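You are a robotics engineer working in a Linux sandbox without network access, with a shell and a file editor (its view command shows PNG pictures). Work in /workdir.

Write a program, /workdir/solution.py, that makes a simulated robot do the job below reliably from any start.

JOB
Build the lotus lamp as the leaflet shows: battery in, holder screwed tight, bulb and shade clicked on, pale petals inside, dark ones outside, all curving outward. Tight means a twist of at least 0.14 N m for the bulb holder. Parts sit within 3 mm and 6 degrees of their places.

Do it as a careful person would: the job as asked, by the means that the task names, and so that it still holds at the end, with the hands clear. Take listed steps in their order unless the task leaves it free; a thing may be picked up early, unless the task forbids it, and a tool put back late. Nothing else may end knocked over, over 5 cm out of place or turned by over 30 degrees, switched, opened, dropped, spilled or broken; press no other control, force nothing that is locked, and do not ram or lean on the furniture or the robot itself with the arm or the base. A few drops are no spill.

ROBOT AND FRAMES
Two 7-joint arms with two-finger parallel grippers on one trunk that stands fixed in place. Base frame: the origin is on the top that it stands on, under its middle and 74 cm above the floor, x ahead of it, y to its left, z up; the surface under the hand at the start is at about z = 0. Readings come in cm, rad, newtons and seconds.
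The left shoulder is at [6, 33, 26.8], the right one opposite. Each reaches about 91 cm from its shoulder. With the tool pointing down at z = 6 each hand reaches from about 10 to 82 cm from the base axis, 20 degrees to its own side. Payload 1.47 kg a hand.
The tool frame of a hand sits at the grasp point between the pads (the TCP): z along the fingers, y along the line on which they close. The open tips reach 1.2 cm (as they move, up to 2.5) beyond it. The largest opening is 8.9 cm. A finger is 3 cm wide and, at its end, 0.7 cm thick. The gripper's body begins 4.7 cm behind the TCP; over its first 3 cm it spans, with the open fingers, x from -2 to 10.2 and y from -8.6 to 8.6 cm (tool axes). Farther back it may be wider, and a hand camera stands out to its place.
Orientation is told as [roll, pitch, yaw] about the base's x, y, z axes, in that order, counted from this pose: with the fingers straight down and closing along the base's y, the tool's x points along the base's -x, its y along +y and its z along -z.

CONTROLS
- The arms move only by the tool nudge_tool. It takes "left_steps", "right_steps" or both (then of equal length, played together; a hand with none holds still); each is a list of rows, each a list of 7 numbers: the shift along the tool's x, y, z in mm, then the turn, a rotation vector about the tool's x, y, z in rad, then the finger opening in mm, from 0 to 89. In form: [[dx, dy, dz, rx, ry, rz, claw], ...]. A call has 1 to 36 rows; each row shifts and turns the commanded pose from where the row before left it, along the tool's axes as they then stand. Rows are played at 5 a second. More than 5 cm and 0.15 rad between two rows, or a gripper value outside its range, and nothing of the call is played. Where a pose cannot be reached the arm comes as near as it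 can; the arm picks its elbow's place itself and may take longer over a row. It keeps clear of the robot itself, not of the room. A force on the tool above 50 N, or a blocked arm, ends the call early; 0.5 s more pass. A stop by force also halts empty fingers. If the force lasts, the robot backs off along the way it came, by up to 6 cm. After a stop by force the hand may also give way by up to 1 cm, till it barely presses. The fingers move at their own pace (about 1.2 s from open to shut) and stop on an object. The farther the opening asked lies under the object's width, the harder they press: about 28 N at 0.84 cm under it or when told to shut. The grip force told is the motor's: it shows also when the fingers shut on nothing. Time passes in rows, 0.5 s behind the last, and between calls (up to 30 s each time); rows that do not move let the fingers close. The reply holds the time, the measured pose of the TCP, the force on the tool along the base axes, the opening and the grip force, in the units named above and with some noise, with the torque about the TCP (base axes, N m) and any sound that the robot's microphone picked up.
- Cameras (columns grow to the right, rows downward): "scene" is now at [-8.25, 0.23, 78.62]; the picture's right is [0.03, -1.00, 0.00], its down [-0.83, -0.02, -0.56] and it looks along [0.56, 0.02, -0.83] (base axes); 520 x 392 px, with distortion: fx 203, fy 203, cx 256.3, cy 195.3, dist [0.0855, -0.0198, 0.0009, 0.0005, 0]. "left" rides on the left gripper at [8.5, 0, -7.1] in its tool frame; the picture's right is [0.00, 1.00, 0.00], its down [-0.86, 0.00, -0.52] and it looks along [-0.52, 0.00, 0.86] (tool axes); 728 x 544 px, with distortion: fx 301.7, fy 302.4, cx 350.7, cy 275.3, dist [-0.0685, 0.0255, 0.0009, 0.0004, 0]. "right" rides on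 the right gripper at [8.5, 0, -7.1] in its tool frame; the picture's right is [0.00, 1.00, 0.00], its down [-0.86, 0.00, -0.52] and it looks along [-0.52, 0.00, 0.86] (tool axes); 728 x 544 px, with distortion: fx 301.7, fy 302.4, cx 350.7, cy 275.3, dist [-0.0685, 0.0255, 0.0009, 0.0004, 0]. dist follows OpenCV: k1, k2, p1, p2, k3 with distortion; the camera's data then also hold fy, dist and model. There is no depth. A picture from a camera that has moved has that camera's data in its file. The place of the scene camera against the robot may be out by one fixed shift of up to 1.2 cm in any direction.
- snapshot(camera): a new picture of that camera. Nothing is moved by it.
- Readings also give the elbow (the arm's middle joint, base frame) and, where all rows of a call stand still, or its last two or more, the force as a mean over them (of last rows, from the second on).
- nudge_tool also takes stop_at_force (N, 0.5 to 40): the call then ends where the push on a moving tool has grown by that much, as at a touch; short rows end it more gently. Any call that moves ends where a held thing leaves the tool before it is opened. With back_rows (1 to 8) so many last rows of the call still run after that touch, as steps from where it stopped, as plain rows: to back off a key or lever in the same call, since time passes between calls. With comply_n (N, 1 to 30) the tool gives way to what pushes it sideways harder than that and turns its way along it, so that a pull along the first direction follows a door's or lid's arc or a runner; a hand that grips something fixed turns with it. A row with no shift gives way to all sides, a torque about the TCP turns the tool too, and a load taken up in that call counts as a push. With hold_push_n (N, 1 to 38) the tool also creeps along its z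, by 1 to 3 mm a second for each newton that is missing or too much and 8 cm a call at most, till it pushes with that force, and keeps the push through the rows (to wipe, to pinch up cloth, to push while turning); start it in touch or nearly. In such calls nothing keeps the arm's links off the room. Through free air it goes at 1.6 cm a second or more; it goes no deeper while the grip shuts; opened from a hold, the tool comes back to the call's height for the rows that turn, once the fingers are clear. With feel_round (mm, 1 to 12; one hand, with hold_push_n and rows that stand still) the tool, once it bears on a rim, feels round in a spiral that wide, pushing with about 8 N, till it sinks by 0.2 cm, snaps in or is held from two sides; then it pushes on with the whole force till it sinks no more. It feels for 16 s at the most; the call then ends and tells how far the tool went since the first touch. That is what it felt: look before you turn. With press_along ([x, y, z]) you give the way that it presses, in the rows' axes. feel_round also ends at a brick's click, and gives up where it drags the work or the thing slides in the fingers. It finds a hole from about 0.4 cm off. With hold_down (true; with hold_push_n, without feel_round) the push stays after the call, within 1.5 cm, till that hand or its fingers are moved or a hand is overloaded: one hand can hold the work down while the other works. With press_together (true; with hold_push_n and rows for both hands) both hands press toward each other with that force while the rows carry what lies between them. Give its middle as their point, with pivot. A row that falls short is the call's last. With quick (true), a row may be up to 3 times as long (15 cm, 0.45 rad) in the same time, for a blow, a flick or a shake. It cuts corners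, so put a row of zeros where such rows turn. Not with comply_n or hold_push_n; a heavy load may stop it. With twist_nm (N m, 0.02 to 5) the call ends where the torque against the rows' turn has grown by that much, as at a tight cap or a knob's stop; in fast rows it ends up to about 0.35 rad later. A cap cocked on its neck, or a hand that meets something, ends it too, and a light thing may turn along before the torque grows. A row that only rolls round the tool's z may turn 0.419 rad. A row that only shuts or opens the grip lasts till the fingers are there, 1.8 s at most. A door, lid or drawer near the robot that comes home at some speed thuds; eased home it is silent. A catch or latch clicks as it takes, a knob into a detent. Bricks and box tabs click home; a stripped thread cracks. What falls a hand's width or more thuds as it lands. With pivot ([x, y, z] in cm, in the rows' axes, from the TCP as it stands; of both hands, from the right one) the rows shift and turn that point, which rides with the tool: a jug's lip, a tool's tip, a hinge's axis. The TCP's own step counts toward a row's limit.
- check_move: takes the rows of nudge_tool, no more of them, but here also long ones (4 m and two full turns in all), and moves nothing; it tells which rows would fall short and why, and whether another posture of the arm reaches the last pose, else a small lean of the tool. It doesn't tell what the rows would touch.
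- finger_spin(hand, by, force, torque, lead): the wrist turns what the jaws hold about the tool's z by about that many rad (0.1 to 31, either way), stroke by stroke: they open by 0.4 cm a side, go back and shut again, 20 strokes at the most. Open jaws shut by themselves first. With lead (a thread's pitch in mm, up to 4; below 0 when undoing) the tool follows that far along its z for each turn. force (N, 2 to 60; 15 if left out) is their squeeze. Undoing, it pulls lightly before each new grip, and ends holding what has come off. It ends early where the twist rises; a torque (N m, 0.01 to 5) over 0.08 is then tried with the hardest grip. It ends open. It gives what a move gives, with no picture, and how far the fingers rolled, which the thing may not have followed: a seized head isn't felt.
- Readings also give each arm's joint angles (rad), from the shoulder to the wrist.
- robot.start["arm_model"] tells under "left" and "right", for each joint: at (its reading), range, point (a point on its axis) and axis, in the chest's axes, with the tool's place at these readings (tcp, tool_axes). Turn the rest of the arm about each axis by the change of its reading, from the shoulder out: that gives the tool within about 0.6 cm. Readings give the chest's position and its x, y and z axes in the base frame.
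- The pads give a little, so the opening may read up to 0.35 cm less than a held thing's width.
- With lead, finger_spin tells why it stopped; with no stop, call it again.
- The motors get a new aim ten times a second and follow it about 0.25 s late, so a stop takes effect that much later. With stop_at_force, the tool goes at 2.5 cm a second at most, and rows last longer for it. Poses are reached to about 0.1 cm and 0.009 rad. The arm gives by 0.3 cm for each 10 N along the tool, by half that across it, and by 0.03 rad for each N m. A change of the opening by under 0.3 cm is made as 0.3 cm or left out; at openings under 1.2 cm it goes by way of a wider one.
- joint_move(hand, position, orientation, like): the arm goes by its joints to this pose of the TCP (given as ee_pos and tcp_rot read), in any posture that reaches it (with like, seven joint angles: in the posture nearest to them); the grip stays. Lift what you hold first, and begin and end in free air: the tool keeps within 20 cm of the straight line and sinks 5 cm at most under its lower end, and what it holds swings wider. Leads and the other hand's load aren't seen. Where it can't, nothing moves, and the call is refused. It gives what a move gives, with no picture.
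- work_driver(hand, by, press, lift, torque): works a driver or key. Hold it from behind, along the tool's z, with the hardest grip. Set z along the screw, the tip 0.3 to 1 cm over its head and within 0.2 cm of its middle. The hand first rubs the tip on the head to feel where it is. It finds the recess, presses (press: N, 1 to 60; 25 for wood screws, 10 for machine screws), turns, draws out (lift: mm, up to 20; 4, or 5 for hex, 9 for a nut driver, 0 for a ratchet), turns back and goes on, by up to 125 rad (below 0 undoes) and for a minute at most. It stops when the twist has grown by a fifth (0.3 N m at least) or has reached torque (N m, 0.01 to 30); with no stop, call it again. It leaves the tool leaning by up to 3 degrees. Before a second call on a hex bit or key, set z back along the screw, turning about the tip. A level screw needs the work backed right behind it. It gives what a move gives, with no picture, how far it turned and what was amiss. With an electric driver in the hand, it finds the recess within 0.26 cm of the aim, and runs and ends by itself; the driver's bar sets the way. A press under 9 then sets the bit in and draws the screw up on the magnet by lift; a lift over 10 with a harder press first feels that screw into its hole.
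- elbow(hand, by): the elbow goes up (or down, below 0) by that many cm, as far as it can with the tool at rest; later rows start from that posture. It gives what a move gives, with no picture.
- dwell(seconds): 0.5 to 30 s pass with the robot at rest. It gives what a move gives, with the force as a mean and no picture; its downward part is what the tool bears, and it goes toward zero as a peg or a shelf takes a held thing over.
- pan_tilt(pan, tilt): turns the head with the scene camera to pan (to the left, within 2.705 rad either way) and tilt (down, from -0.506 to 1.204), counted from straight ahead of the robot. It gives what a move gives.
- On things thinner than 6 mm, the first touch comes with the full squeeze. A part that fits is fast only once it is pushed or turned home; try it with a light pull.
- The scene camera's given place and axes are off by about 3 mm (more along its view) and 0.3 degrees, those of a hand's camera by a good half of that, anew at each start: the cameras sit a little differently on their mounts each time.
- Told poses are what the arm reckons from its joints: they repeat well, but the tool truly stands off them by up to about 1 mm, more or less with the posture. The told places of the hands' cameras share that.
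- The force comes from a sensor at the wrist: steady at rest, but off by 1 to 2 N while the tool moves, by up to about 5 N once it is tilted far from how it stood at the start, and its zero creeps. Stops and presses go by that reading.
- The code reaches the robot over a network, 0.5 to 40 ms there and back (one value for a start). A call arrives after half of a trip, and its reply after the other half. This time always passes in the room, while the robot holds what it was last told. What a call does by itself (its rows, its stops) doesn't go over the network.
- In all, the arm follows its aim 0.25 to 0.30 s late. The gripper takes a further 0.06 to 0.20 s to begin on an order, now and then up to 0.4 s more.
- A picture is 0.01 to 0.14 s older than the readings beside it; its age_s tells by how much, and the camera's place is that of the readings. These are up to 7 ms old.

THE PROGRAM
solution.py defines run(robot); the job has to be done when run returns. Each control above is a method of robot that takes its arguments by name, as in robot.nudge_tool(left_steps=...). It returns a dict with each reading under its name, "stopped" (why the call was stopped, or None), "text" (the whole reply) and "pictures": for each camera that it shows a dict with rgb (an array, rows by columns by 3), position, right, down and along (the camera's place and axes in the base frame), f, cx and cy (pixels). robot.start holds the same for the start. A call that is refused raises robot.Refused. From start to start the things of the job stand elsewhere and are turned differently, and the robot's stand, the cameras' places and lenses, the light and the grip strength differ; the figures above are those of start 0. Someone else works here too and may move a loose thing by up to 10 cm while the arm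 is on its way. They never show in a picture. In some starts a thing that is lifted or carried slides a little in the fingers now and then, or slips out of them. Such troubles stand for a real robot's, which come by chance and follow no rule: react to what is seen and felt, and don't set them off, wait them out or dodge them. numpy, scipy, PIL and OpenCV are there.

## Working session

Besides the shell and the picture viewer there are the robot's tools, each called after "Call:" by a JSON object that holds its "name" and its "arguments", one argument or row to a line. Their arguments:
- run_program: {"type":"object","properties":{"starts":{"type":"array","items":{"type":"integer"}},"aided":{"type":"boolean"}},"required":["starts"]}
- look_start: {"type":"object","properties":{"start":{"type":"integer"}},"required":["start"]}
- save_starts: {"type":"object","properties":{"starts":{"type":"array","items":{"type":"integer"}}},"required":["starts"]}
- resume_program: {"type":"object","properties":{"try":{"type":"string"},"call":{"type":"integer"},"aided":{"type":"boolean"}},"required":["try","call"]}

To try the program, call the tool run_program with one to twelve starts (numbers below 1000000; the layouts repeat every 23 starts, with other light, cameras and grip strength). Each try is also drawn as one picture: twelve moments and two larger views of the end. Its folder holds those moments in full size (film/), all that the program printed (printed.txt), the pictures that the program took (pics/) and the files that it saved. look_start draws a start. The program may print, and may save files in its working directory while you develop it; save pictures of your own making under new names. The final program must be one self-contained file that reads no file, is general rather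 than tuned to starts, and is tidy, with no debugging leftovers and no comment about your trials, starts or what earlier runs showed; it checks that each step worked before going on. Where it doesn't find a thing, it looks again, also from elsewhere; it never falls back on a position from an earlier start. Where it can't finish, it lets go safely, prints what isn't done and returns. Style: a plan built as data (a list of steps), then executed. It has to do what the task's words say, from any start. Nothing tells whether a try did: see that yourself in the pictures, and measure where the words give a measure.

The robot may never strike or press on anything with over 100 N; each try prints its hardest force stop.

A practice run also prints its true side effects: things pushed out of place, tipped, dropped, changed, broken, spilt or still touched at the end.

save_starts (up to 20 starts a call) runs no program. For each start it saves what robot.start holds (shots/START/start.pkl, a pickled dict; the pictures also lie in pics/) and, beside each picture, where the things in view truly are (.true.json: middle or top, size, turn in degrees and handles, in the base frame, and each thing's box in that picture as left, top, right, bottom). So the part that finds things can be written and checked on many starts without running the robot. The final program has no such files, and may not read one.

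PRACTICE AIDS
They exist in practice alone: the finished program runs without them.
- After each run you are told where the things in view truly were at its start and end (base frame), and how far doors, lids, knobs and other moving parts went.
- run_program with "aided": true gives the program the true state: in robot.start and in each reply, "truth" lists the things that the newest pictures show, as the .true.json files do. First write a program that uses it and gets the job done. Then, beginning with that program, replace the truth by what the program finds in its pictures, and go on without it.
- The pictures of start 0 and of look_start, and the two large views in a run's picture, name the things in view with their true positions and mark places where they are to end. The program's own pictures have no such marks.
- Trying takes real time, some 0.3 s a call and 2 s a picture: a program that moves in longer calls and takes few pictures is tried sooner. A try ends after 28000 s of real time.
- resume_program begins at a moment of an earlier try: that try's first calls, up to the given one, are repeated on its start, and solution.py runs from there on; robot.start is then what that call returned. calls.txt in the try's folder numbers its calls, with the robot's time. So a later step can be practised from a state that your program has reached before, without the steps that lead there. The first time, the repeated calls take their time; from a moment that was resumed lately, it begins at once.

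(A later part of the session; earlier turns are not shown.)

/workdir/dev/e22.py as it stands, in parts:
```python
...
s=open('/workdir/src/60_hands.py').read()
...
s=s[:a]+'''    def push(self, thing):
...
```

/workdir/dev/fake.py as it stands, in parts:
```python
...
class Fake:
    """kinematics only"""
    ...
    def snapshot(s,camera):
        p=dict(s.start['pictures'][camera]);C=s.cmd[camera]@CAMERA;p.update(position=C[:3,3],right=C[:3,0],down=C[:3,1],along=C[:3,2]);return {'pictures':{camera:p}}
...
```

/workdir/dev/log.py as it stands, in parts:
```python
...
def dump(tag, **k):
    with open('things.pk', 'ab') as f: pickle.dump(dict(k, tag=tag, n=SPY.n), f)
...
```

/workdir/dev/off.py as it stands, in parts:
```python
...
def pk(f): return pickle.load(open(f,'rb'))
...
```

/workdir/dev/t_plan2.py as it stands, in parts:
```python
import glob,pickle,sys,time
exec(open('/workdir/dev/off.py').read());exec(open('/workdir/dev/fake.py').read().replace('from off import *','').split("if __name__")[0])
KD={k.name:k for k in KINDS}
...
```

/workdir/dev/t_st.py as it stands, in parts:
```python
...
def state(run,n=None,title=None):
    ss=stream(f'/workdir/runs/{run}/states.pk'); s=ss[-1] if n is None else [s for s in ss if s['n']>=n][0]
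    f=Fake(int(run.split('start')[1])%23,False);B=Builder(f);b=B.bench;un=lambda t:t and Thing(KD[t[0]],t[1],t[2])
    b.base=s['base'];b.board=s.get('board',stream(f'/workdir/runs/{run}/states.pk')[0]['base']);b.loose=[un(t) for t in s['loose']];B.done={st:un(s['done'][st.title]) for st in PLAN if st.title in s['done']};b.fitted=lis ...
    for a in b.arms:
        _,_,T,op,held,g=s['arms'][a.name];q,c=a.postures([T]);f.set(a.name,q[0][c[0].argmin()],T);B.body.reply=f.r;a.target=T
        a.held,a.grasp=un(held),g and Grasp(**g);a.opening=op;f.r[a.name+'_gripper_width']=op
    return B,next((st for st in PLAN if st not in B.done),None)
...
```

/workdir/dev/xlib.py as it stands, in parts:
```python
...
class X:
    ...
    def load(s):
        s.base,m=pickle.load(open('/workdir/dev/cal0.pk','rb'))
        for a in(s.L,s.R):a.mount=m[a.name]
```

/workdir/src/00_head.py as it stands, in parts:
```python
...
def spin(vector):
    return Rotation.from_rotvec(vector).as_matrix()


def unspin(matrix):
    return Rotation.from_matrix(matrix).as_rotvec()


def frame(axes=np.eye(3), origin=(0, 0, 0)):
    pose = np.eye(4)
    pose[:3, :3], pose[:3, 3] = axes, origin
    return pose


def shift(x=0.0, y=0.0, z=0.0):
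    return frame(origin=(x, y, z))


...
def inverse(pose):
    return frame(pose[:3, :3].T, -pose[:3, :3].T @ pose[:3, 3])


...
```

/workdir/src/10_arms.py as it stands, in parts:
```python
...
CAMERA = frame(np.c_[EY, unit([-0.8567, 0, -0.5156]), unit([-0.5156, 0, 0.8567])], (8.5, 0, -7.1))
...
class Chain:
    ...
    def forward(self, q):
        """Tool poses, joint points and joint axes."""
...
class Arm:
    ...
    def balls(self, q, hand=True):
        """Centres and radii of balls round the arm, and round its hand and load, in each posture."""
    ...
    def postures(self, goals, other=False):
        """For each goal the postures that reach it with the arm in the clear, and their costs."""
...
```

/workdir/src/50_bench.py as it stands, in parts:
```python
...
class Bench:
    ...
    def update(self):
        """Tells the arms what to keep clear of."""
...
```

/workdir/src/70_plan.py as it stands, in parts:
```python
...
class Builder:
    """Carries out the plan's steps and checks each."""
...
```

View /workdir/runs/050_start1394/film.png

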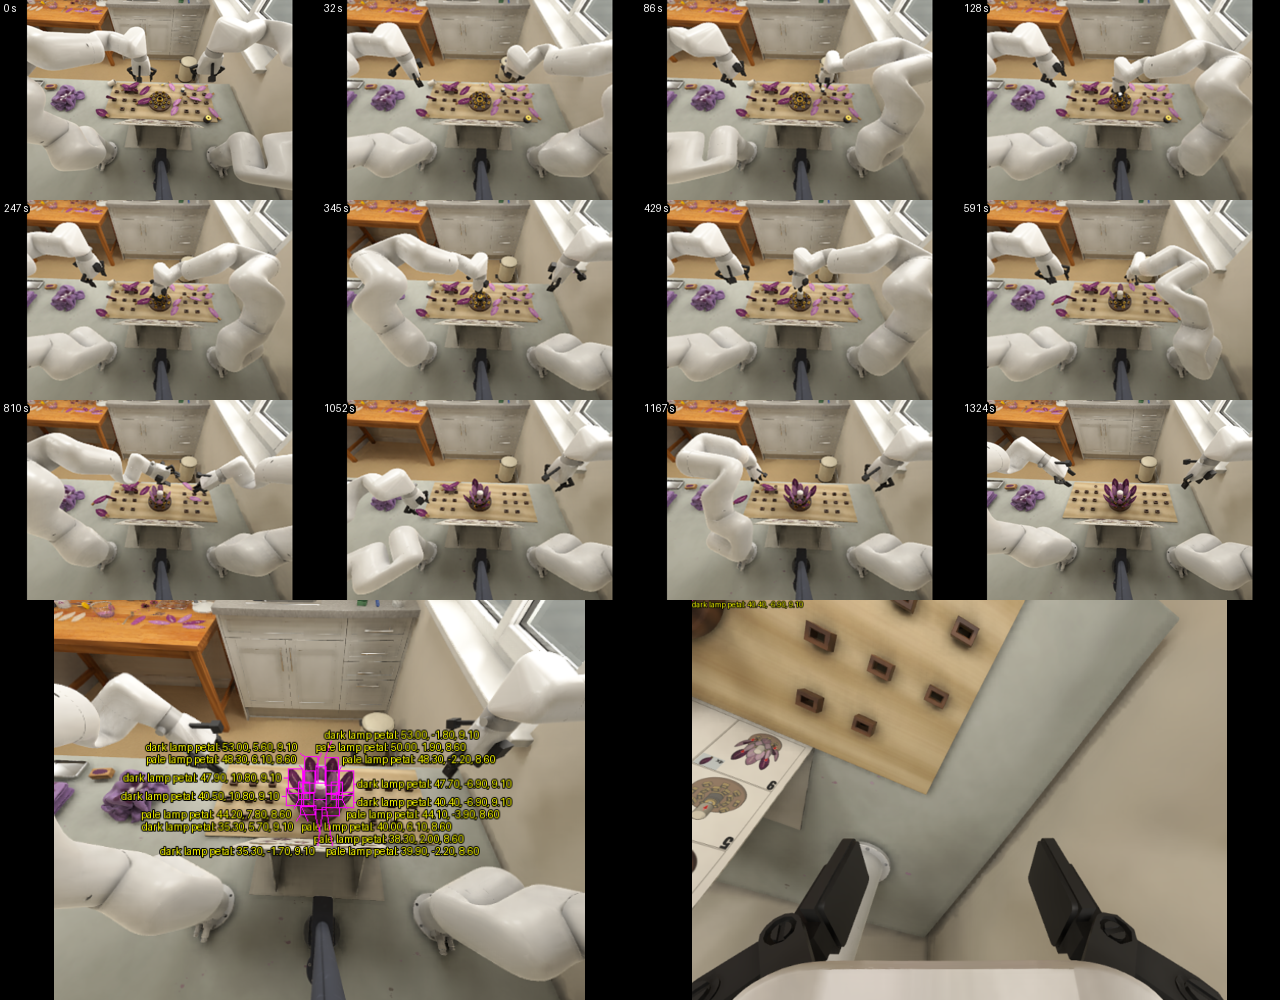

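```bash
cd /workdir && python3 - <<'EOF'
import json,glob
r='/workdir/runs/050_start1394'
calls=[l.split() for l in open(r+'/calls.txt') if l[0].isdigit()]
out=[]
for c,p in zip(calls[1:],calls):
    if 1050<float(c[1])<1240: out.append(f"{c[0]}:{c[3][:1]}{float(c[1])-float(p[1]):.1f}" + (f"@{c[1]}" if c[3]=='joint_move' else '')+(' '.join(c[4:]) if len(c)>4 else ''))
print(' '.join(out))
snaps=[c for c in calls if c[3]=='snapshot']
pics=sorted([p for p in glob.glob(r+'/pics/*.json') if not p.split('/')[-1].startswith('000')],key=lambda s:int(s.split('/')[-1].split('_')[0]))
print(len(snaps),len(pics))
for c,p in zip(snaps,pics):
    if 1040<float(c[1])<1200:
        j=json.load(open(p));print(c[0],c[1],p.split('/')[-1],j['position'],j['along'])
EOF
sed -n 50,90p src/35_base.py; grep -h "leant on" runs/04[5-8]*/log.txt | cut -c1-330
```

```text
702:j3.5@1051.8 703:s0.0 704:n1.6 705:n1.3 706:s0.0 707:n0.8 708:n3.2 709:n1.1 710:n0.9 711:n1.4 712:n1.2 713:j4.1@1067.4 714:s0.0 715:j3.3@1070.7 716:n1.7 717:s0.0 718:n0.9 719:n2.7 720:n1.3 721:n1.2 722:n0.9 723:n1.4 724:s0.0 725:s0.0 726:n2.7 727:j2.5@1086.0 728:s0.0 729:n2.8 730:s0.0 731:n0.9 732:n0.8 733:n3.1 734:n0.9 735:n1.0 736:n1.5 737:n1.6 738:n1.2 739:s0.0 740:j2.2@1102.0 741:j5.6@1107.6 742:s0.0 743:n1.7 744:n1.4 745:s0.0 746:n0.9 747:n3.2 748:n1.1 749:n1.3 750:n1.3 751:j3.9@1122.4 752:n0.9 753:j5.2@1128.5 754:s0.0 755:j2.1@1130.6 756:n1.7 757:s0.0 758:n1.1 759:n2.9 760:n1.3 761:n1.2 762:n0.7 763:n1.0 764:s0.0 765:s0.0 766:n1.7 767:j2.5@1144.7 768:j1.4@1146.1 769:j1.4@1147.5 770:s0.0 771:n1.4 772:s0.0 773:n1.1 774:n0.7 775:n3.5 776:n1.0 777:n1.1 778:n1.5 779:n1.3 780:s0.0 781:j3.2@1162.3 782:n1.9 783:s0.0 784:n1.6 785:n1.3 786:s0.1 787:n0.8 788:n3.1 789:n1.1 790:n1.0 791:n1.3 792:n1.1 793:n1.8 794:s0.0 795:j3.6@1181.0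 796:n1.8 797:s0.0 798:n1.2 799:n2.9 800:n1.4 801:n1.1 802:n0.7 803:n1.5 804:s0.0 805:s0.0 806:j2.3@1193.9 807:j1.0@1194.9 808:j1.0@1195.9 809:j1.9@1197.8 810:j1.4@1199.2 811:j0.9@1200.1 812:s0.0 813:n1.4 814:s0.0 815:n1.0 816:n0.7 817:n1.7 818:n1.1 819:n1.0 820:n0.9 821:n0.9 822:n1.0 823:n0.9 824:n0.9 825:n0.9 826:n1.0 827:n0.9 828:n0.9 829:n1.0 830:n0.9 831:n1.6 832:n1.5 833:n1.3 834:s0.0 835:j3.4@1225.0 836:j2.8@1227.8 837:n2.4 838:s0.0 839:n2.8 840:n1.3 841:s0.0 842:n0.8 843:n3.1 844:n1.3
205 205
701 1048.3 749_left.json [34.25, -11.19, 29.98] [-0.0297, 0.5483, -0.8357]
703 1051.8 752_left.json [33.14, 46.09, 21.6] [-0.2211, -0.4658, -0.8569]
706 1054.7 755_left.json [33.44, 46.1, 15.0] [-0.2357, -0.4593, -0.8565]
714 1067.4 763_left.json [44.18, 26.61, 28.81] [0.0041, -0.208, -0.9781]
717 1072.4 766_right.json [52.24, 7.43, 33.85] [-0.5088, 0.6127, -0.6047]
724 1080.8 773_left.json [44.15, 32.03, 34.7] [0.0041, -0.2089, -0.9779]
725 1080.8 774_right.json [52.19, 12.19, 28.96] [-0.5009, 0.607, -0.6169]
728 1086.0 777_right.json [57.61, -8.55, 35.95] [-0.5473, -0.026, -0.8365]
730 1088.8 779_right.json [56.78, -6.73, 24.22] [-0.5515, -0.029, -0.8337]
739 1099.8 788_right.json [57.08, -7.72, 30.01] [-0.5465, -0.029, -0.837]
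742 1107.6 792_left.json [62.38, 29.93, 20.55] [0.251, -0.5059, -0.8252]
745 1110.7 795_left.json [61.1, 28.89, 13.98] [0.2539, -0.5288, -0.8099]
754 1128.5 804_left.json [48.19, 22.25, 27.61] [-0.3332, 0.2106, -0.919]
757 1132.3 807_right.json [50.84, 3.83, 30.01] [-0.4259, 0.8188, -0.3849]
764 1140.5 814_left.json [52.36, 24.42, 34.13] [-0.3329, 0.2106, -0.9192]
765 1140.5 815_right.json [50.94, 8.96, 25.32] [-0.4327, 0.8054, -0.405]
770 1147.5 822_right.json [41.75, 19.25, 26.92] [0.4121, -0.3714, -0.832]
772 1148.9 824_right.json [41.28, 17.26, 24.37] [0.4119, -0.3694, -0.8329]
780 1159.1 832_right.json [41.68, 18.32, 30.11] [0.4114, -0.3737, -0.8314]
783 1164.2 835_left.json [57.42, 28.73, 21.53] [0.1713, 0.4866, -0.8566]
786 1167.2 839_left.json [57.19, 29.23, 15.02] [0.1925, 0.4466, -0.8738]
794 1177.4 847_left.json [44.22, 24.77, 28.59] [0.0263, -0.0657, -0.9975]
797 1182.8 850_right.json [50.46, 4.42, 30.42] [-0.4341, 0.7698, -0.468]
804 1191.6 857_left.json [44.41, 29.36, 35.16] [0.024, -0.0662, -0.9975]
805 1191.6 858_right.json [49.76, 10.04, 28.11] [-0.3858, 0.7306, -0.5634]

def fixture_points():
    """Points on the stands, the leaflet and the window sill, in the board's frame, which is the base's at first."""
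    stands = [carry(pose, lattice((-1.38, 1.38, 6), (-1.02, 1.02, 5), (0, 0, 1))) for pose in STANDS]
    ring = [1.2 * heading(a) + (14.4, 21.5, 1.8) for a in np.arange(0, 6.28, 0.3)]
    leaflet = [lattice((-15.2 - 0.577 * z, 0, 1), (-21, 21, 57 if z < 8 else 29), (z, 0, 1))
               for z in np.r_[0:8:0.7, 8.7:27:1.5]]
    sill = lattice((1, 45, 23), (-58, -52.5, 3), (21, 31, 5))
    return np.concatenate(stands + [ring, sill] + leaflet)


def floor_height(points):
    """The height of the board or the table under points in the board's frame; below zero beyond the table."""
    x, y, _ = points.T
    return np.select([x > 22.2, (x > -15.8) & (x < 19.7) & (np.abs(y) < 41.3)], [-2, BOARD_TOP], 0.0)


BASE_POINTS, FIXTURES = base_points(), fixture_points()
BOARD = np.array([spot for spot in lattice((-14, 19, 23), (-40, 40, 54), (BOARD_TOP, 0, 1))
                  if np.hypot(*spot[:2]) > 12])
ROOM_CORNER = np.array([-62.5, -59.3, 1.0])


def find_base(views, yaw=0.0, least=0.3):
    """The pose of the lamp's base, found by the pattern of its sockets; None if the views don't show it.

    The pattern repeats with each eighth of a turn; the pose given is the one that is turned nearest to the yaw.
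    """
    ground = lattice((20, 72, 157), (-40, 40, 241), (SOCKET_TOP, 0, 1)).reshape(157, 241, 3)
    found = []
    for view in views:
        pixels = view.project(ground)
        colours = view.colours(pixels)
        gleam = likeness(colours, 'brass') * np.clip(colours[..., 2] - 3.3, 0, 1.5) * sample(view.free, pixels)
        matches = []
        for angle in yaw + np.radians(np.arange(-21, 23, 3)):
            pattern = np.zeros((61, 61), np.float32)
            pattern[tuple(np.round(3 * carry(turn(EZ, angle), RIMS.spots)[:, :2] + 30).astype(int).T)] = 1
            _, score, _, (column, row) = cv2.minMaxLoc(
                cv2.matchTemplate(gleam, cv2.GaussianBlur(pattern, (0, 0), 0.7), cv2.TM_CCOEFF))
            matches.append((score, shift(*ground[row + 30, column + 30, :2]) @ turn(EZ, angle)))
#101 t163.4 nudge R [43.79, -2.96, 11.8] [-0.004, -0.293, 1.0] F[-0.3, -0.1, -0.2] w4.81 g16.8 T0.01 q[-0.83  0.95  1.56  2.31 -1.23  0.9  -2.69]  the right upper arm leant on something, up to 11 N
#610 t946.0 nudge R [68.4, -40.79, 1.26] [-0.056, -0.094, -0.208] F[-0.6, 0.2, 0.0] w3.0 g0.1 T0.02 q[ 0.56  1.02 -0.88  1.57  0.87  0.89  2.77] {'stop_at_force': 4} the right upper arm leant on something, up to 12 N
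#611 t947.7 nudge R [68.37, -40.79, 1.24] [-0.057, -0.094, -0.208] F[-0.5, 0.1, 0.2] w1.56 g8.5 T0.01 q[ 0.56  1.02 -0.88  1.57  0.87  0.89  2.77]  the right upper arm leant on something, up to 12 N
#612 t949.1 nudge R [68.39, -40.88, 3.26] [-0.059, -0.094, -0.208] F[-0.7, 0.1, -0.2] w1.56 g8.0 T0.02 q[ 0.58  0.98 -0.9   1.57  0.84  0.92  2.78] {'stop_at_force': 7} the right upper arm leant on something, up to 11 N
#911 t1559.8 joint L [68.7, 10.3, 11.25] [-0.433, -0.555, -1.231] F[0.7, -0.6, 0.3] w8.88 g0.1 T-0.08 q[ 0.31  1.01 -0.36  0.98  0.96  1.52  1.64]  the left upper arm leant on something, up to 42 N | hardest press of base, trunk or arm so far: 42 N
#913 t1561.2 nudge L [68.65, 10.36, 11.16] [-0.431, -0.555, -1.229] F[0.6, 0.2, 0.0] w6.76 g0.1 T-0.06 q[ 0.31  1.   -0.36  0.99  0.96  1.52  1.63]  the left upper arm leant on something, up to 42 N | hardest press of base, trunk or arm so far: 42 N
#914 t1562.5 nudge L [67.0, 6.25, 6.06] [-0.38, -0.544, -1.234] F[0.5, 0.3, -0.2] w6.76 g0.1 T-0.04 q[ 0.44  0.99 -0.39  1.18  1.02  1.33  1.57]  the left upper arm leant on something, up to 40 N | hardest press of base, trunk or arm so far: 42 N
#916 t1563.3 nudge L [66.59, 5.81, 5.29] [-0.384, -0.555, -1.232] F[0.4, 0.4, -0.4] w6.76 g0.1 T-0.03 q[ 0.45  0.99 -0.38  1.2   1.03  1.3   1.56]  the left upper arm leant on something, up to 35 N | hardest press of base, trunk or arm so far: 42 N
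#917 t1566.2 nudge L [66.34, 4.22, 3.39] [-0.375, -0.559, -1.234] F[0.6, -0.3, -0.4] w6.76 g0.2 T-0.08 q[ 0.46  1.01 -0.36  1.2   1.04  1.25  1.55] {'stop_at_force': 4} the left upper arm leant on something, up to 51 N | hardest press of base, trunk or arm so far: 51 N | stops so far: 1 | stopped in row 12 (left hand): the arm w
#918 t1568.2 nudge L [67.81, 8.88, 9.69] [-0.375, -0.559, -1.234] F[0.4, 0.0, -0.2] w6.76 g0.0 T-0.06 q[ 0.39  0.93 -0.39  1.16  0.98  1.38  1.58]  the left upper arm leant on something, up to 47 N | hardest press of base, trunk or arm so far: 51 N | stops so far: 1
#919 t1569.9 joint L [58.58, 1.31, 25.72] [-0.197, 0.068, -1.461] F[0.1, -0.4, -0.3] w6.76 g0.0 T-0.03 q[ 0.65  0.81 -0.31  0.77  0.27  1.79  2.13]  the left upper arm leant on something, up to 5 N | hardest press of base, trunk or arm so far: 51 N | stops so far: 1
#931 t1589.2 joint L [68.57, 10.58, 11.13] [-0.419, -0.555, -1.201] F[0.1, 0.0, -0.4] w8.88 g0.1 T-0.03 q[ 0.34  0.97 -0.41  1.07  0.99  1.48  1.62]  the left upper arm leant on something, up to 16 N | hardest press of base, trunk or arm so far: 51 N | stops so far: 1
#933 t1590.4 nudge L [68.59, 10.57, 11.16] [-0.42, -0.557, -1.195] F[0.4, -0.1, -0.4] w6.76 g0.0 T-0.05 q[ 0.34  0.97 -0.41  1.07  1.    1.48  1.62]  the left upper arm leant on something, up to 17 N | hardest press of base, trunk or arm so far: 51 N | stops so far: 1
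#934 t1591.8 nudge L [67.02, 6.57, 6.2] [-0.389, -0.551, -1.227] F[0.4, 0.1, -0.2] w6.76 g0.1 T-0.05 q[ 0.43  0.98 -0.38  1.18  1.01  1.33  1.57]  the left upper arm leant on something, up to 27 N | hardest press of base, trunk or arm so far: 51 N | stops so far: 1
#936 t1592.6 nudge L [66.8, 6.09, 5.52] [-0.377, -0.557, -1.232] F[0.7, 0.1, -0.3] w6.76 g0.1 T-0.07 q[ 0.44  0.98 -0.37  1.2   1.02  1.3   1.56]  the left upper arm leant on something, up to 27 N | hardest press of base, trunk or arm so far: 51 N | stops so far: 1
#937 t1595.8 nudge L [66.12, 4.02, 2.79] [-0.375, -0.557, -1.232] F[0.1, 0.5, -0.8] w6.76 g0.0 T-0.03 q[ 0.46  1.02 -0.35  1.21  1.04  1.24  1.55] {'stop_at_force': 4} the left upper arm leant on something, up to 44 N | hardest press of base, trunk or arm so far: 51 N | stops so far: 1
#938 t1597.1 nudge L [66.1, 3.94, 2.9] [-0.38, -0.559, -1.229] F[0.3, 0.1, -0.4] w5.24 g12.1 T-0.04 q[ 0.46  1.02 -0.35  1.21  1.04  1.24  1.55]  the left upper arm leant on something, up to 44 N | hardest press of base, trunk or arm so far: 51 N | stops so far: 1
#939 t1598.5 nudge L [66.06, 3.97, 4.66] [-0.382, -0.557, -1.227] F[0.7, -0.1, -0.4] w5.24 g11.9 T-0.08 q[ 0.46  0.98 -0.35  1.22  1.03  1.26  1.57] {'stop_at_force': 7} the left upper arm leant on something, up to 43 N | hardest press of base, trunk or arm so far: 51 N | stops so far: 1
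#940 t1599.7 nudge L [68.39, 10.58, 11.88] [-0.421, -0.557, -1.206] F[0.5, -0.1, -0.4] w5.24 g11.6 T-0.06 q[ 0.33  0.95 -0.37  1.07  0.96  1.48  1.63]  the left upper arm leant on something, up to 27 N | hardest press of base, trunk or arm so far: 51 N | stops so far: 1
#768 t1138.2 joint L [58.91, -5.85, 16.26] [0.108, 0.005, 1.789] F[-0.4, 0.1, -0.1] w1.63 g8.5 T0.01 q[ 0.82  0.83 -0.39  1.04  0.36  1.4  -0.89]  the left upper arm leant on something, up to 21 N
#601 t926.5 nudge R [29.49, -30.55, 4.12] [-0.18, 0.316, 1.82] F[0.2, 1.1, -0.4] w3.13 g0.0 T-0.06 q[ 1.37  0.05 -0.62  2.81  2.24 -0.43 -0.25] {'stop_at_force': 4} the right forearm leant on something, up to 5 N
#77 t122.5 nudge R [40.27, -26.81, 25.22] [0.623, 0.839, -1.536] F[0.2, -0.5, 1.0] w8.89 g0.0 T0.06 q[ 0.19 -0.87 -0.35  2.94  0.98  0.62 -2.15]  the right upper arm leant on something, up to 46 N | hardest press of base, trunk or arm so far: 45 N | stops so far: 1 | stopped in row 2 (right hand): the arm was blocked (upper arm 
```

```bash
cd /workdir && cmp solution.py dev/clean_050.py && cat > solution.py <<'EOF'
import pickle
def run(robot):
    s = robot.start
    print(s.get('text'))
    pickle.dump({k: v for k, v in s.items() if k != 'pictures'}, open('state.pk', 'wb'))
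    robot.snapshot(camera='scene')
    robot.snapshot(camera='right')
    robot.snapshot(camera='left')
EOF
```

```text
(no output)
```

Call:
{"name": "resume_program", "arguments": {
  "try": "runs/050_start1394",
  "call": 751
}}

```text
start 1394: the program ran to its end; ended at 1122 s after 3 calls; force stops 0; side effects: lotus outer1 is still touched; lotus leaflet is still touched; picture: runs/051_start1394/film.png
truly, at the start (base frame, cm): battery pack middle [55.5, -16.7, 2.6], turned -165.0 degrees; pale lamp petal middle [37.1, -9.8, 1.4], turned -120.0 degrees; pale lamp petal middle [47.6, -25.1, 1.9], turned -22.0 degrees; pale lamp petal middle [59.1, -33.5, 1.4], turned -145.0 degrees; pale lamp petal middle [44.2, -12.0, 1.8], turned -128.0 degrees; pale lamp petal middle [51.1, -37.7, 1.7], turned -148.0 degrees; pale lamp petal middle [60.5, -7.7, 1.4], turned -69.0 degrees; pale lamp petal middle [59.6, -23.4, 1.4], turned 148.0 degrees; pale lamp petal middle [35.1, -38.1, 1.3], turned 120.0 degrees; dark lamp petal middle [50.1, 22.0, 7.1], turned 90.0 degrees; dark lamp petal middle [60.7, 24.7, 2.0], turned 48.0 degrees; dark lamp petal middle [32.4, 43.8, 1.2], turned -26.0 degrees; dark lamp petal middle [42.7, 14.8, 2.8], turned -163.0 degrees; dark lamp petal middle [57.8, 30.8, 2.2], turned 158.0 degrees; dark lamp petal middle [41.9, 38.0, 7.1], turned 90.0 degrees; dark lamp petal middle [55.1, 14.6, 1.6], turned 54.0 degrees
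truly, at the end (base frame, cm): pale lamp petal middle [44.1, 7.8, 8.6], turned 0.0 degrees; pale lamp petal middle [48.2, -2.2, 8.6], turned -135.0 degrees; pale lamp petal middle [48.2, 6.1, 8.6], turned -45.0 degrees; pale lamp petal middle [49.9, 1.9, 8.6], turned -90.0 degrees; pale lamp petal middle [39.9, 6.1, 8.6], turned 45.0 degrees; pale lamp petal middle [38.2, 2.0, 8.6], turned 90.0 degrees; pale lamp petal middle [44.1, -3.9, 8.6], turned 180.0 degrees; pale lamp petal middle [39.9, -2.2, 8.6], turned 135.0 degrees; dark lamp petal middle [52.9, 5.6, 9.1], turned -68.0 degrees; dark lamp petal middle [67.3, 20.0, 13.9], turned -7.0 degrees; dark lamp petal middle [47.7, -6.9, 9.1], turned -158.0 degrees; dark lamp petal middle [58.1, 30.8, 2.1], turned 160.0 degrees; dark lamp petal middle [35.2, -1.7, 9.1], turned 112.0 degrees; dark lamp petal middle [40.4, 10.8, 9.1], turned 22.0 degrees; dark lamp petal middle [54.2, 27.8, 2.7], turned -175.0 degrees; bulb holder middle [44.1, 2.0, 6.0], turned 33.0 degrees
clock: 1122.4
left_ee_pos: [66.75, 13.69, 14.91]
left_tcp_rot: [-0.257, -0.012, -1.689]
left_wrist_force: [-0.9, -1.6, 0.4]
left_wrist_torque: [0.11, -0.15, -0.02]
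left_gripper_width: 1.59
left_gripper_force: 10.5
left_joint angles: [0.445, 1.031, -0.429, 0.716, 0.393, 1.703, 1.618]
left_elbow: [31.81, 23.09, 37.7]
right_ee_pos: [39.95, -38.02, 28.02]
right_tcp_rot: [-0.002, -0.002, -2.681]
right_wrist_force: [0.5, -0.6, -0.3]
right_wrist_torque: [0.11, 0.06, -0.01]
right_gripper_width: 8.88
right_gripper_force: 0.0
right_joint angles: [0.478, -0.534, -0.508, 2.32, -0.258, 1.311, -0.361]
right_elbow: [-2.62, -40.29, 54.4]
the left upper arm leant on something, up to 68 N
chest position: [-0.02, -0.0, 26.8]
chest axes: [[1.0, -0.0002, 0.0003], [0.0002, 1.0, 0.0003], [-0.0003, -0.0003, 1.0]]
head pan, tilt: [0.044, 0.962]
hardest press of base, trunk or arm so far: 67 N
stops so far: 1
stopped (left hand): the arm was blocked (upper arm on something outside); the commanded pose is now the measured one
```

```bash
cd /workdir && cp dev/clean_050.py solution.py && md5sum solution.py && ls runs/051_start1394 runs/051_start1394/pics && cat dev/off.py | head -30 && cat dev/fake.py | head -70 && grep -h "leant on" runs/048*/log.txt runs/046*/log.txt runs/047*/log.txt | cut -c1-220; grep -l "leant on" runs/04[5-8]*/log.txt
```

```text
82e6931d5fbeabc09e06ab0a1a044136  solution.py
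runs/051_start1394:
calls.txt
film
film.png
pics
printed.txt
solution.py
state.pk

runs/051_start1394/pics:
803_scene.json
803_scene.png
804_right.json
804_right.png
805_left.json
805_left.png
"""offline helpers: loads src/*.py"""
import glob,pickle,sys,time,json
for _f in sorted(glob.glob('/workdir/src/*.py')): exec(compile(open(_f).read(),_f,'exec'))
from scipy.optimize import least_squares
np.set_printoptions(precision=2,suppress=True,linewidth=180)
def pk(f): return pickle.load(open(f,'rb'))
def vw(f,mount=np.eye(4),cut=328):
    v=View(pk('/workdir/runs/'+f+'.pkl'),mount); v.free[cut:]=0; v.framed=v.free; v.name=f; return v
def dpose(d): return frame(spin(d[3:6]),d[:3])
def show(v,items,half=(90,70),sc=2,c=None):
    if c is None: c=v.project(carry(items[0][1],items[0][0].middle))
    x0,y0=np.clip(np.array(c)-half,0,np.array([728,544])-2*np.array(half)).astype(int)
    im=cv2.resize(v.rgb[y0:y0+2*half[1],x0:x0+2*half[0],::-1],None,fx=sc,fy=sc,interpolation=cv2.INTER_CUBIC)
    for it in items:
        for u in (outline(v,it[0],it[1])[1]-[x0,y0]+.5)*sc-.5: cv2.circle(im,(int(u[0]*16),int(u[1]*16)),12,it[2] if len(it)>2 else (0,255,0),-1,cv2.LINE_AA,4)
    return im
def mont(ims,cols,out='a'):
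    h=max(i.shape[0] for i in ims);w=max(i.shape[1] for i in ims)
    ims=[cv2.copyMakeBorder(i,0,h-i.shape[0],0,w-i.shape[1],0) for i in ims]
    while len(ims)%cols: ims.append(np.zeros_like(ims[0]))
    cv2.imwrite(f'/workdir/v/{out}.png',np.vstack([np.hstack(ims[i:i+cols]) for i in range(0,len(ims),cols)]))
def fit_shape(make,x,sig,groups,iters=(8,6,4,3,2,2,2),psig=(3,3,3,.5,.5,.5)):
    """groups: [(pose,[views])]; returns x, poses"""
    x=np.array(x,float);x0=x.copy();poses=[g[0] for g in groups];n=len(x)
    for reach in iters:
        sh=make(x);obs=[];(ed,shr)=sh.mark_edges;mid=shift(*sh.middle)
        for gi,(g,T) in enumerate(zip(groups,poses)):
            for v in g[1]:
                m,p,nr,mat=outline(v,sh,T)
                if len(m)==0: continue
from off import *
class Fake:
    """kinematics only"""
    class Refused(Exception): pass
    def __init__(s,n,verbose=True):
        s.start=pk(f'/workdir/shots/{n}/start.pkl');s.r=dict(s.start);s.b=Body(s);s.t=0;s.v=verbose;s.cmd={h:a.pose for h,a in s.b.arms.items()};s.calls=0
    def set(s,h,q,T):
        s.r=dict(s.r);s.cmd[h]=T;s.r[h+'_joint angles']=q;s.r[h+'_ee_pos']=T[:3,3];s.r[h+'_tcp_rot']=Rotation.from_matrix(T[:3,:3]@FINGERS_DOWN).as_euler('xyz');s.r['stopped']=None;s.calls+=1
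    def joint_move(s,hand,position,orientation,like):
        q=np.array(like);dt=.9+np.max(abs(q-s.r[hand+'_joint angles'])*[1.4,1.4,1.4,1.4,1,1,1]);s.t+=dt;s.set(hand,q,tool_pose(position,*orientation))
        if s.v:print(f'{s.t:.0f} J',hand[0],np.array(position),q)
        return s.r
    def nudge_tool(s,left_steps=None,right_steps=None,**k):
        h='left' if left_steps else 'right';rows=left_steps or right_steps;T=s.cmd[h];q=np.array(s.r[h+'_joint angles'])[None];ch=s.b.arms[h].chain
        for r in rows:
            T=T@frame(spin(r[3:6]),np.array(r[:3])/10);q,ok=ch.solve(T,q,4,False)
        s.t+=.5+.2*len(rows);s.set(h,q[0],T);s.r[h+'_gripper_width']=rows[-1][6]/10
        if s.v:print(f'{s.t:.0f} n',h[0],T[:3,3],q[0],'' if ok[0] else 'SHORT')
        return s.r
    def snapshot(s,camera):
        p=dict(s.start['pictures'][camera]);C=s.cmd[camera]@CAMERA;p.update(position=C[:3,3],right=C[:3,0],down=C[:3,1],along=C[:3,2]);return {'pictures':{camera:p}}
if __name__=='__main__':
    for n in(0,1):
        f=Fake(n,n==1);body=Body(f);b=Bench(body);b.base=shift(44,-3 if n==0 else 2);b.update();t=time.time();vs=b.survey();print(len(vs),f.t,time.time()-t)
        g=lattice((24,68,12),(-52,52,27),(2,0,1));g[:,1]+=b.base[1,3];print(sum((v.sees(g)&(np.linalg.norm(g-v.place,axis=1)<38)).astype(int) for v in vs).reshape(12,27)[::-1,::-1])
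#768 t1138.2 joint L [58.91, -5.85, 16.26] [0.108, 0.005, 1.789] F[-0.4, 0.1, -0.1] w1.63 g8.5 T0.01 q[ 0.82  0.83 -0.39  1.04  0.36  1.4  -0.89]  the left upper arm leant on something, up to 21 N
#601 t926.5 nudge R [29.49, -30.55, 4.12] [-0.18, 0.316, 1.82] F[0.2, 1.1, -0.4] w3.13 g0.0 T-0.06 q[ 1.37  0.05 -0.62  2.81  2.24 -0.43 -0.25] {'stop_at_force': 4} the right forearm leant on something, up to 5 N
#77 t122.5 nudge R [40.27, -26.81, 25.22] [0.623, 0.839, -1.536] F[0.2, -0.5, 1.0] w8.89 g0.0 T0.06 q[ 0.19 -0.87 -0.35  2.94  0.98  0.62 -2.15]  the right upper arm leant on something, up to 46 N | hardest press of base
runs/045_start235/log.txt
runs/045_start249/log.txt
runs/045_start250/log.txt
runs/046_start464/log.txt
runs/047_start700/log.txt
runs/047_start709/log.txt
```

```bash
cd /workdir/dev && cat > t_73.py <<'EOF'
exec(open('/workdir/dev/off.py').read());exec(open('/workdir/dev/fake.py').read().replace('from off import *','').split("if __name__")[0])
s=pk('/workdir/runs/051_start1394/state.pk')
f=Fake(14,False);B=Builder(f);b=B.bench;b.base=b.board=shift(44,2);b.surveyed=True;b.update()
L=B.body.arms['left']
def rep(arm,q,tag):
    q=np.array(q,float)[None];c,r=arm.balls(q);d,i=B.body.obstacles.query(c[0]);g=d-r
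    k=np.argsort(g[:14])[:2];print(tag,q[0],'tcp',arm.chain.forward(q)[0][0,:3,3],'room',g[:14].round(1),'near',[(int(j),c[0,j].round(1),B.body.obstacles.data[i[j]].round(1)) for j in k])
rep(L,s['left_joint angles'],'1394 68N')
rep(L,[0.31,1.01,-0.36,0.98,0.96,1.52,1.64],'250 42N')
rep(L,[0.46,1.01,-0.36,1.2,1.04,1.25,1.55],'250 51N')
rep(L,[0.82,0.83,-0.39,1.04,0.36,1.4,-0.89],'464 21N on the way')
print(L.chain.points,L.chain.axes,L.chain.low,L.chain.high)
j=json.load(open('/workdir/runs/050_start1394/pics/795_left.json'));C=frame(np.c_[j['right'],j['down'],j['along']],j['position']);T=C@inverse(CAMERA);T[:3,:3]=spin(unspin(T[:3,:3]))
j=json.load(open('/workdir/runs/050_start1394/pics/792_left.json'));C=frame(np.c_[j['right'],j['down'],j['along']],j['position']);T=C@inverse(CAMERA);T[:3,:3]=spin(unspin(T[:3,:3]))
print('pick pose',T[:3,3]);q,c=L.postures([T]);print(np.c_[q[0],c[0]])
j=json.load(open('/workdir/runs/050_start1394/pics/804_left.json'));C=frame(np.c_[j['right'],j['down'],j['along']],j['position']);T=C@inverse(CAMERA);T[:3,:3]=spin(unspin(T[:3,:3]))
print('hold pose',T[:3,3]);q,c=L.postures([T]);print(np.c_[q[0],c[0]])
EOF
python3 t_73.py; grep -B3 -A2 "leant on" ../runs/046_start464/log.txt ../runs/047_start700/log.txt ../runs/047_start709/log.txt| cut -c1-210 | grep "#"
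```

```text
1394 68N [ 0.45  1.03 -0.43  0.72  0.39  1.7   1.62] tcp [66.75 13.77 14.9 ] room [ 5.1  2.7  0.7 -0.2  0.4  2.1  2.9  6.4 14.3 11.1 23.9 31.1 30.9 29.2] near [(3, array([10.4, 24.3, 31.4]), array([13.4, 23. , 26.7])), (4, array([12.7, 23.2, 33. ]), array([13.4, 23. , 26.7]))]
250 42N [ 0.31  1.01 -0.36  0.98  0.96  1.52  1.64] tcp [68.59  9.87 11.26] room [ 4.3  1.9  0.2 -0.3  0.7  2.7  4.1  7.7 15.6 12.5 25.5 29.5 25.2 21.2] near [(3, array([11.4, 25. , 31.6]), array([13.4, 23. , 26.7])), (2, array([ 9. , 25.7, 30. ]), array([13.4, 23. , 26.7]))]
250 51N [ 0.46  1.01 -0.36  1.2   1.04  1.25  1.55] tcp [66.68  4.52  3.67] room [ 5.2  2.8  0.9  0.1  0.7  2.3  3.   6.5 14.1 10.9 23.8 25.9 19.8 14.1] near [(3, array([10.2, 24.2, 31.6]), array([13.4, 23. , 26.7])), (4, array([12.4, 23.1, 33.2]), array([13.4, 23. , 26.7]))]
464 21N on the way [ 0.82  0.83 -0.39  1.04  0.36  1.4  -0.89] tcp [58.9  -5.79 16.58] room [ 7.3  5.4  4.2  3.7  4.1  5.2  3.4  6.9 12.8  8.7 21.  25.3 29.7 29.2] near [(6, array([13.1, 25.5, 36.3]), array([13.4, 23. , 26.7])), (3, array([ 6.1, 24.1, 32.9]), array([13.4, 23. , 26.7]))]
[[ 6.01 33.01 26.81]
 [ 6.01 33.01 26.81]
 [ 2.83 35.74 55.81]
 [ 7.4  33.26 56.55]
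 [37.92 16.36 52.58]
 [37.92 16.36 52.58]
 [44.55 12.64 42.88]] [[ 0.    0.   -1.  ]
 [ 0.65  0.76  0.  ]
 [ 0.11 -0.09 -0.99]
 [ 0.48  0.88 -0.03]
 [-0.82  0.46  0.33]
 [ 0.49  0.87 -0.  ]
 [-0.    0.    1.  ]] [ 0.1  -1.92 -2.95  0.55 -2.95 -1.56 -2.95] [2.95 1.96 2.95 3.06 2.95 3.01 2.95]
pick pose [67.69 23.01 13.73]
[[ 0.48  0.86 -0.67  1.17  0.69  1.47  2.24  0.7 ]
 [ 0.47  0.86 -0.65  1.18  0.68  1.47  2.24  0.69]
 [ 0.47  0.86 -0.67  1.18  0.69  1.47  2.24  0.7 ]
 [ 0.46  0.85 -0.65  1.18  0.67  1.47  2.24  0.69]
 [ 0.1   1.43 -1.24  0.55 -1.71 -1.56 -0.55   inf]
 [ 0.5   0.88 -0.72  1.17  0.73  1.49  2.22  0.74]
 [ 0.63  1.01 -1.04  1.15  0.98  1.62  2.13   inf]
 [ 0.48  0.86 -0.67  1.17  0.69  1.48  2.23  0.7 ]
 [ 2.72 -0.93 -2.28  1.2  -0.42  1.38  2.78  1.87]
 [ 0.39  0.81 -0.51  1.19  0.57  1.43  2.29  0.68]
 [ 2.7  -0.96 -2.22  1.19 -0.47  1.4   2.81  1.92]]
hold pose [46.35 27.68 18.13]
[[ 0.5   0.35 -0.61  1.81  0.4   1.66 -2.15  0.1 ]
 [ 0.5   0.35 -0.6   1.81  0.4   1.66 -2.15  0.1 ]
 [ 0.5   0.35 -0.6   1.81  0.4   1.66 -2.15  0.1 ]
 [ 0.5   0.35 -0.6   1.81  0.4   1.66 -2.15  0.1 ]
 [ 0.1   0.85 -0.17  1.18 -2.77 -1.56  1.07   inf]
 [ 0.87  0.54 -1.1   1.79  0.59  1.77 -2.32  0.28]
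 [ 0.92  0.6  -1.18  1.78  0.63  1.81 -2.37  0.32]
 [ 0.8   0.48 -0.99  1.79  0.54  1.73 -2.28  0.22]
 [ 2.02 -1.24 -1.49  1.78 -0.64  1.81 -1.17  0.63]
 [ 0.6   0.38 -0.72  1.81  0.44  1.68 -2.18  0.13]
 [ 2.04 -1.36 -1.42  1.77 -0.72  1.88 -1.1   0.66]]
../runs/046_start464/log.txt-#765 t1132.4 joint L [60.99, 14.5, 40.17] [1.157, 0.126, -2.033] F[2.2, 0.2, 1.3] w1.63 g8.2 T-0.14 q[ 1.22 -0.19 -0.66  2.12  1.55 -0.19 -0.16]  
../runs/046_start464/log.txt-#766 t1133.5 joint L [63.04, 9.73, 44.57] [1.215, 0.29, -2.201] F[2.3, 0.1, 1.6] w1.63 g7.8 T-0.16 q[ 1.2  -0.11 -0.65  2.01  1.4  -0.04 -0.19]  
../runs/046_start464/log.txt-#767 t1134.7 joint L [64.08, 0.25, 48.35] [1.063, 0.614, -2.623] F[2.5, 0.7, 1.3] w1.63 g7.4 T-0.28 q[ 1.14  0.05 -0.63  1.79  0.98  0.27 -0.13]  
../runs/046_start464/log.txt:#768 t1138.2 joint L [58.91, -5.85, 16.26] [0.108, 0.005, 1.789] F[-0.4, 0.1, -0.1] w1.63 g8.5 T0.01 q[ 0.82  0.83 -0.39  1.04  0.36  1.4  -0.89]  the left upper arm leant on someth
../runs/046_start464/log.txt-#769 t1139.1 nudge L [58.91, -5.93, 8.29] [0.105, 0.0, 1.789] F[-0.4, 0.3, -0.1] w1.63 g8.1 T0.04 q[ 0.82  0.9  -0.35  1.15  0.37  1.22 -0.92]  
../runs/046_start464/log.txt-#770 t1142.3 nudge L [58.91, -5.88, 4.22] [0.105, 0.0, 1.789] F[-0.1, 0.2, 0.2] w1.6 g7.6 T0.02 q[ 0.81  0.95 -0.33  1.18  0.38  1.14 -0.93] {'stop_at_force': 3} 
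../runs/047_start700/log.txt-#600 t923.4 nudge R [28.64, -29.65, 7.43] [-0.18, 0.316, 1.82] F[0.4, 1.4, -0.1] w3.13 g0.1 T-0.06 q[ 1.4  -0.11 -0.62  2.79  2.33 -0.6  -0.35]  
../runs/047_start700/log.txt:#601 t926.5 nudge R [29.49, -30.55, 4.12] [-0.18, 0.316, 1.82] F[0.2, 1.1, -0.4] w3.13 g0.0 T-0.06 q[ 1.37  0.05 -0.62  2.81  2.24 -0.43 -0.25] {'stop_at_force': 4} the right forear
../runs/047_start700/log.txt-#602 t927.7 nudge R [29.48, -30.57, 4.11] [-0.18, 0.316, 1.82] F[0.3, 1.2, -0.1] w1.6 g4.9 T-0.06 q[ 1.37  0.05 -0.62  2.81  2.24 -0.43 -0.25]  
../runs/047_start709/log.txt-#75 t119.8 nudge R [43.0, -22.54, 21.57] [0.625, 0.838, -1.538] F[0.3, -0.7, 1.0] w4.49 g0.1 T0.09 q[ 0.48 -0.64 -0.37  2.88  1.42  0.4  -2.46]  
../runs/047_start709/log.txt-#76 t120.6 nudge R [41.27, -24.41, 23.13] [0.63, 0.838, -1.531] F[0.3, -0.7, 0.6] w4.49 g0.0 T0.09 q[ 0.34 -0.78 -0.34  2.94  1.18  0.48 -2.28]  
../runs/047_start709/log.txt:#77 t122.5 nudge R [40.27, -26.81, 25.22] [0.623, 0.839, -1.536] F[0.2, -0.5, 1.0] w8.89 g0.0 T0.06 q[ 0.19 -0.87 -0.35  2.94  0.98  0.62 -2.15]  the right upper arm leant on someth
../runs/047_start709/log.txt-#78 snap right cpu53
../runs/047_start709/log.txt-#79 snap left cpu53
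```

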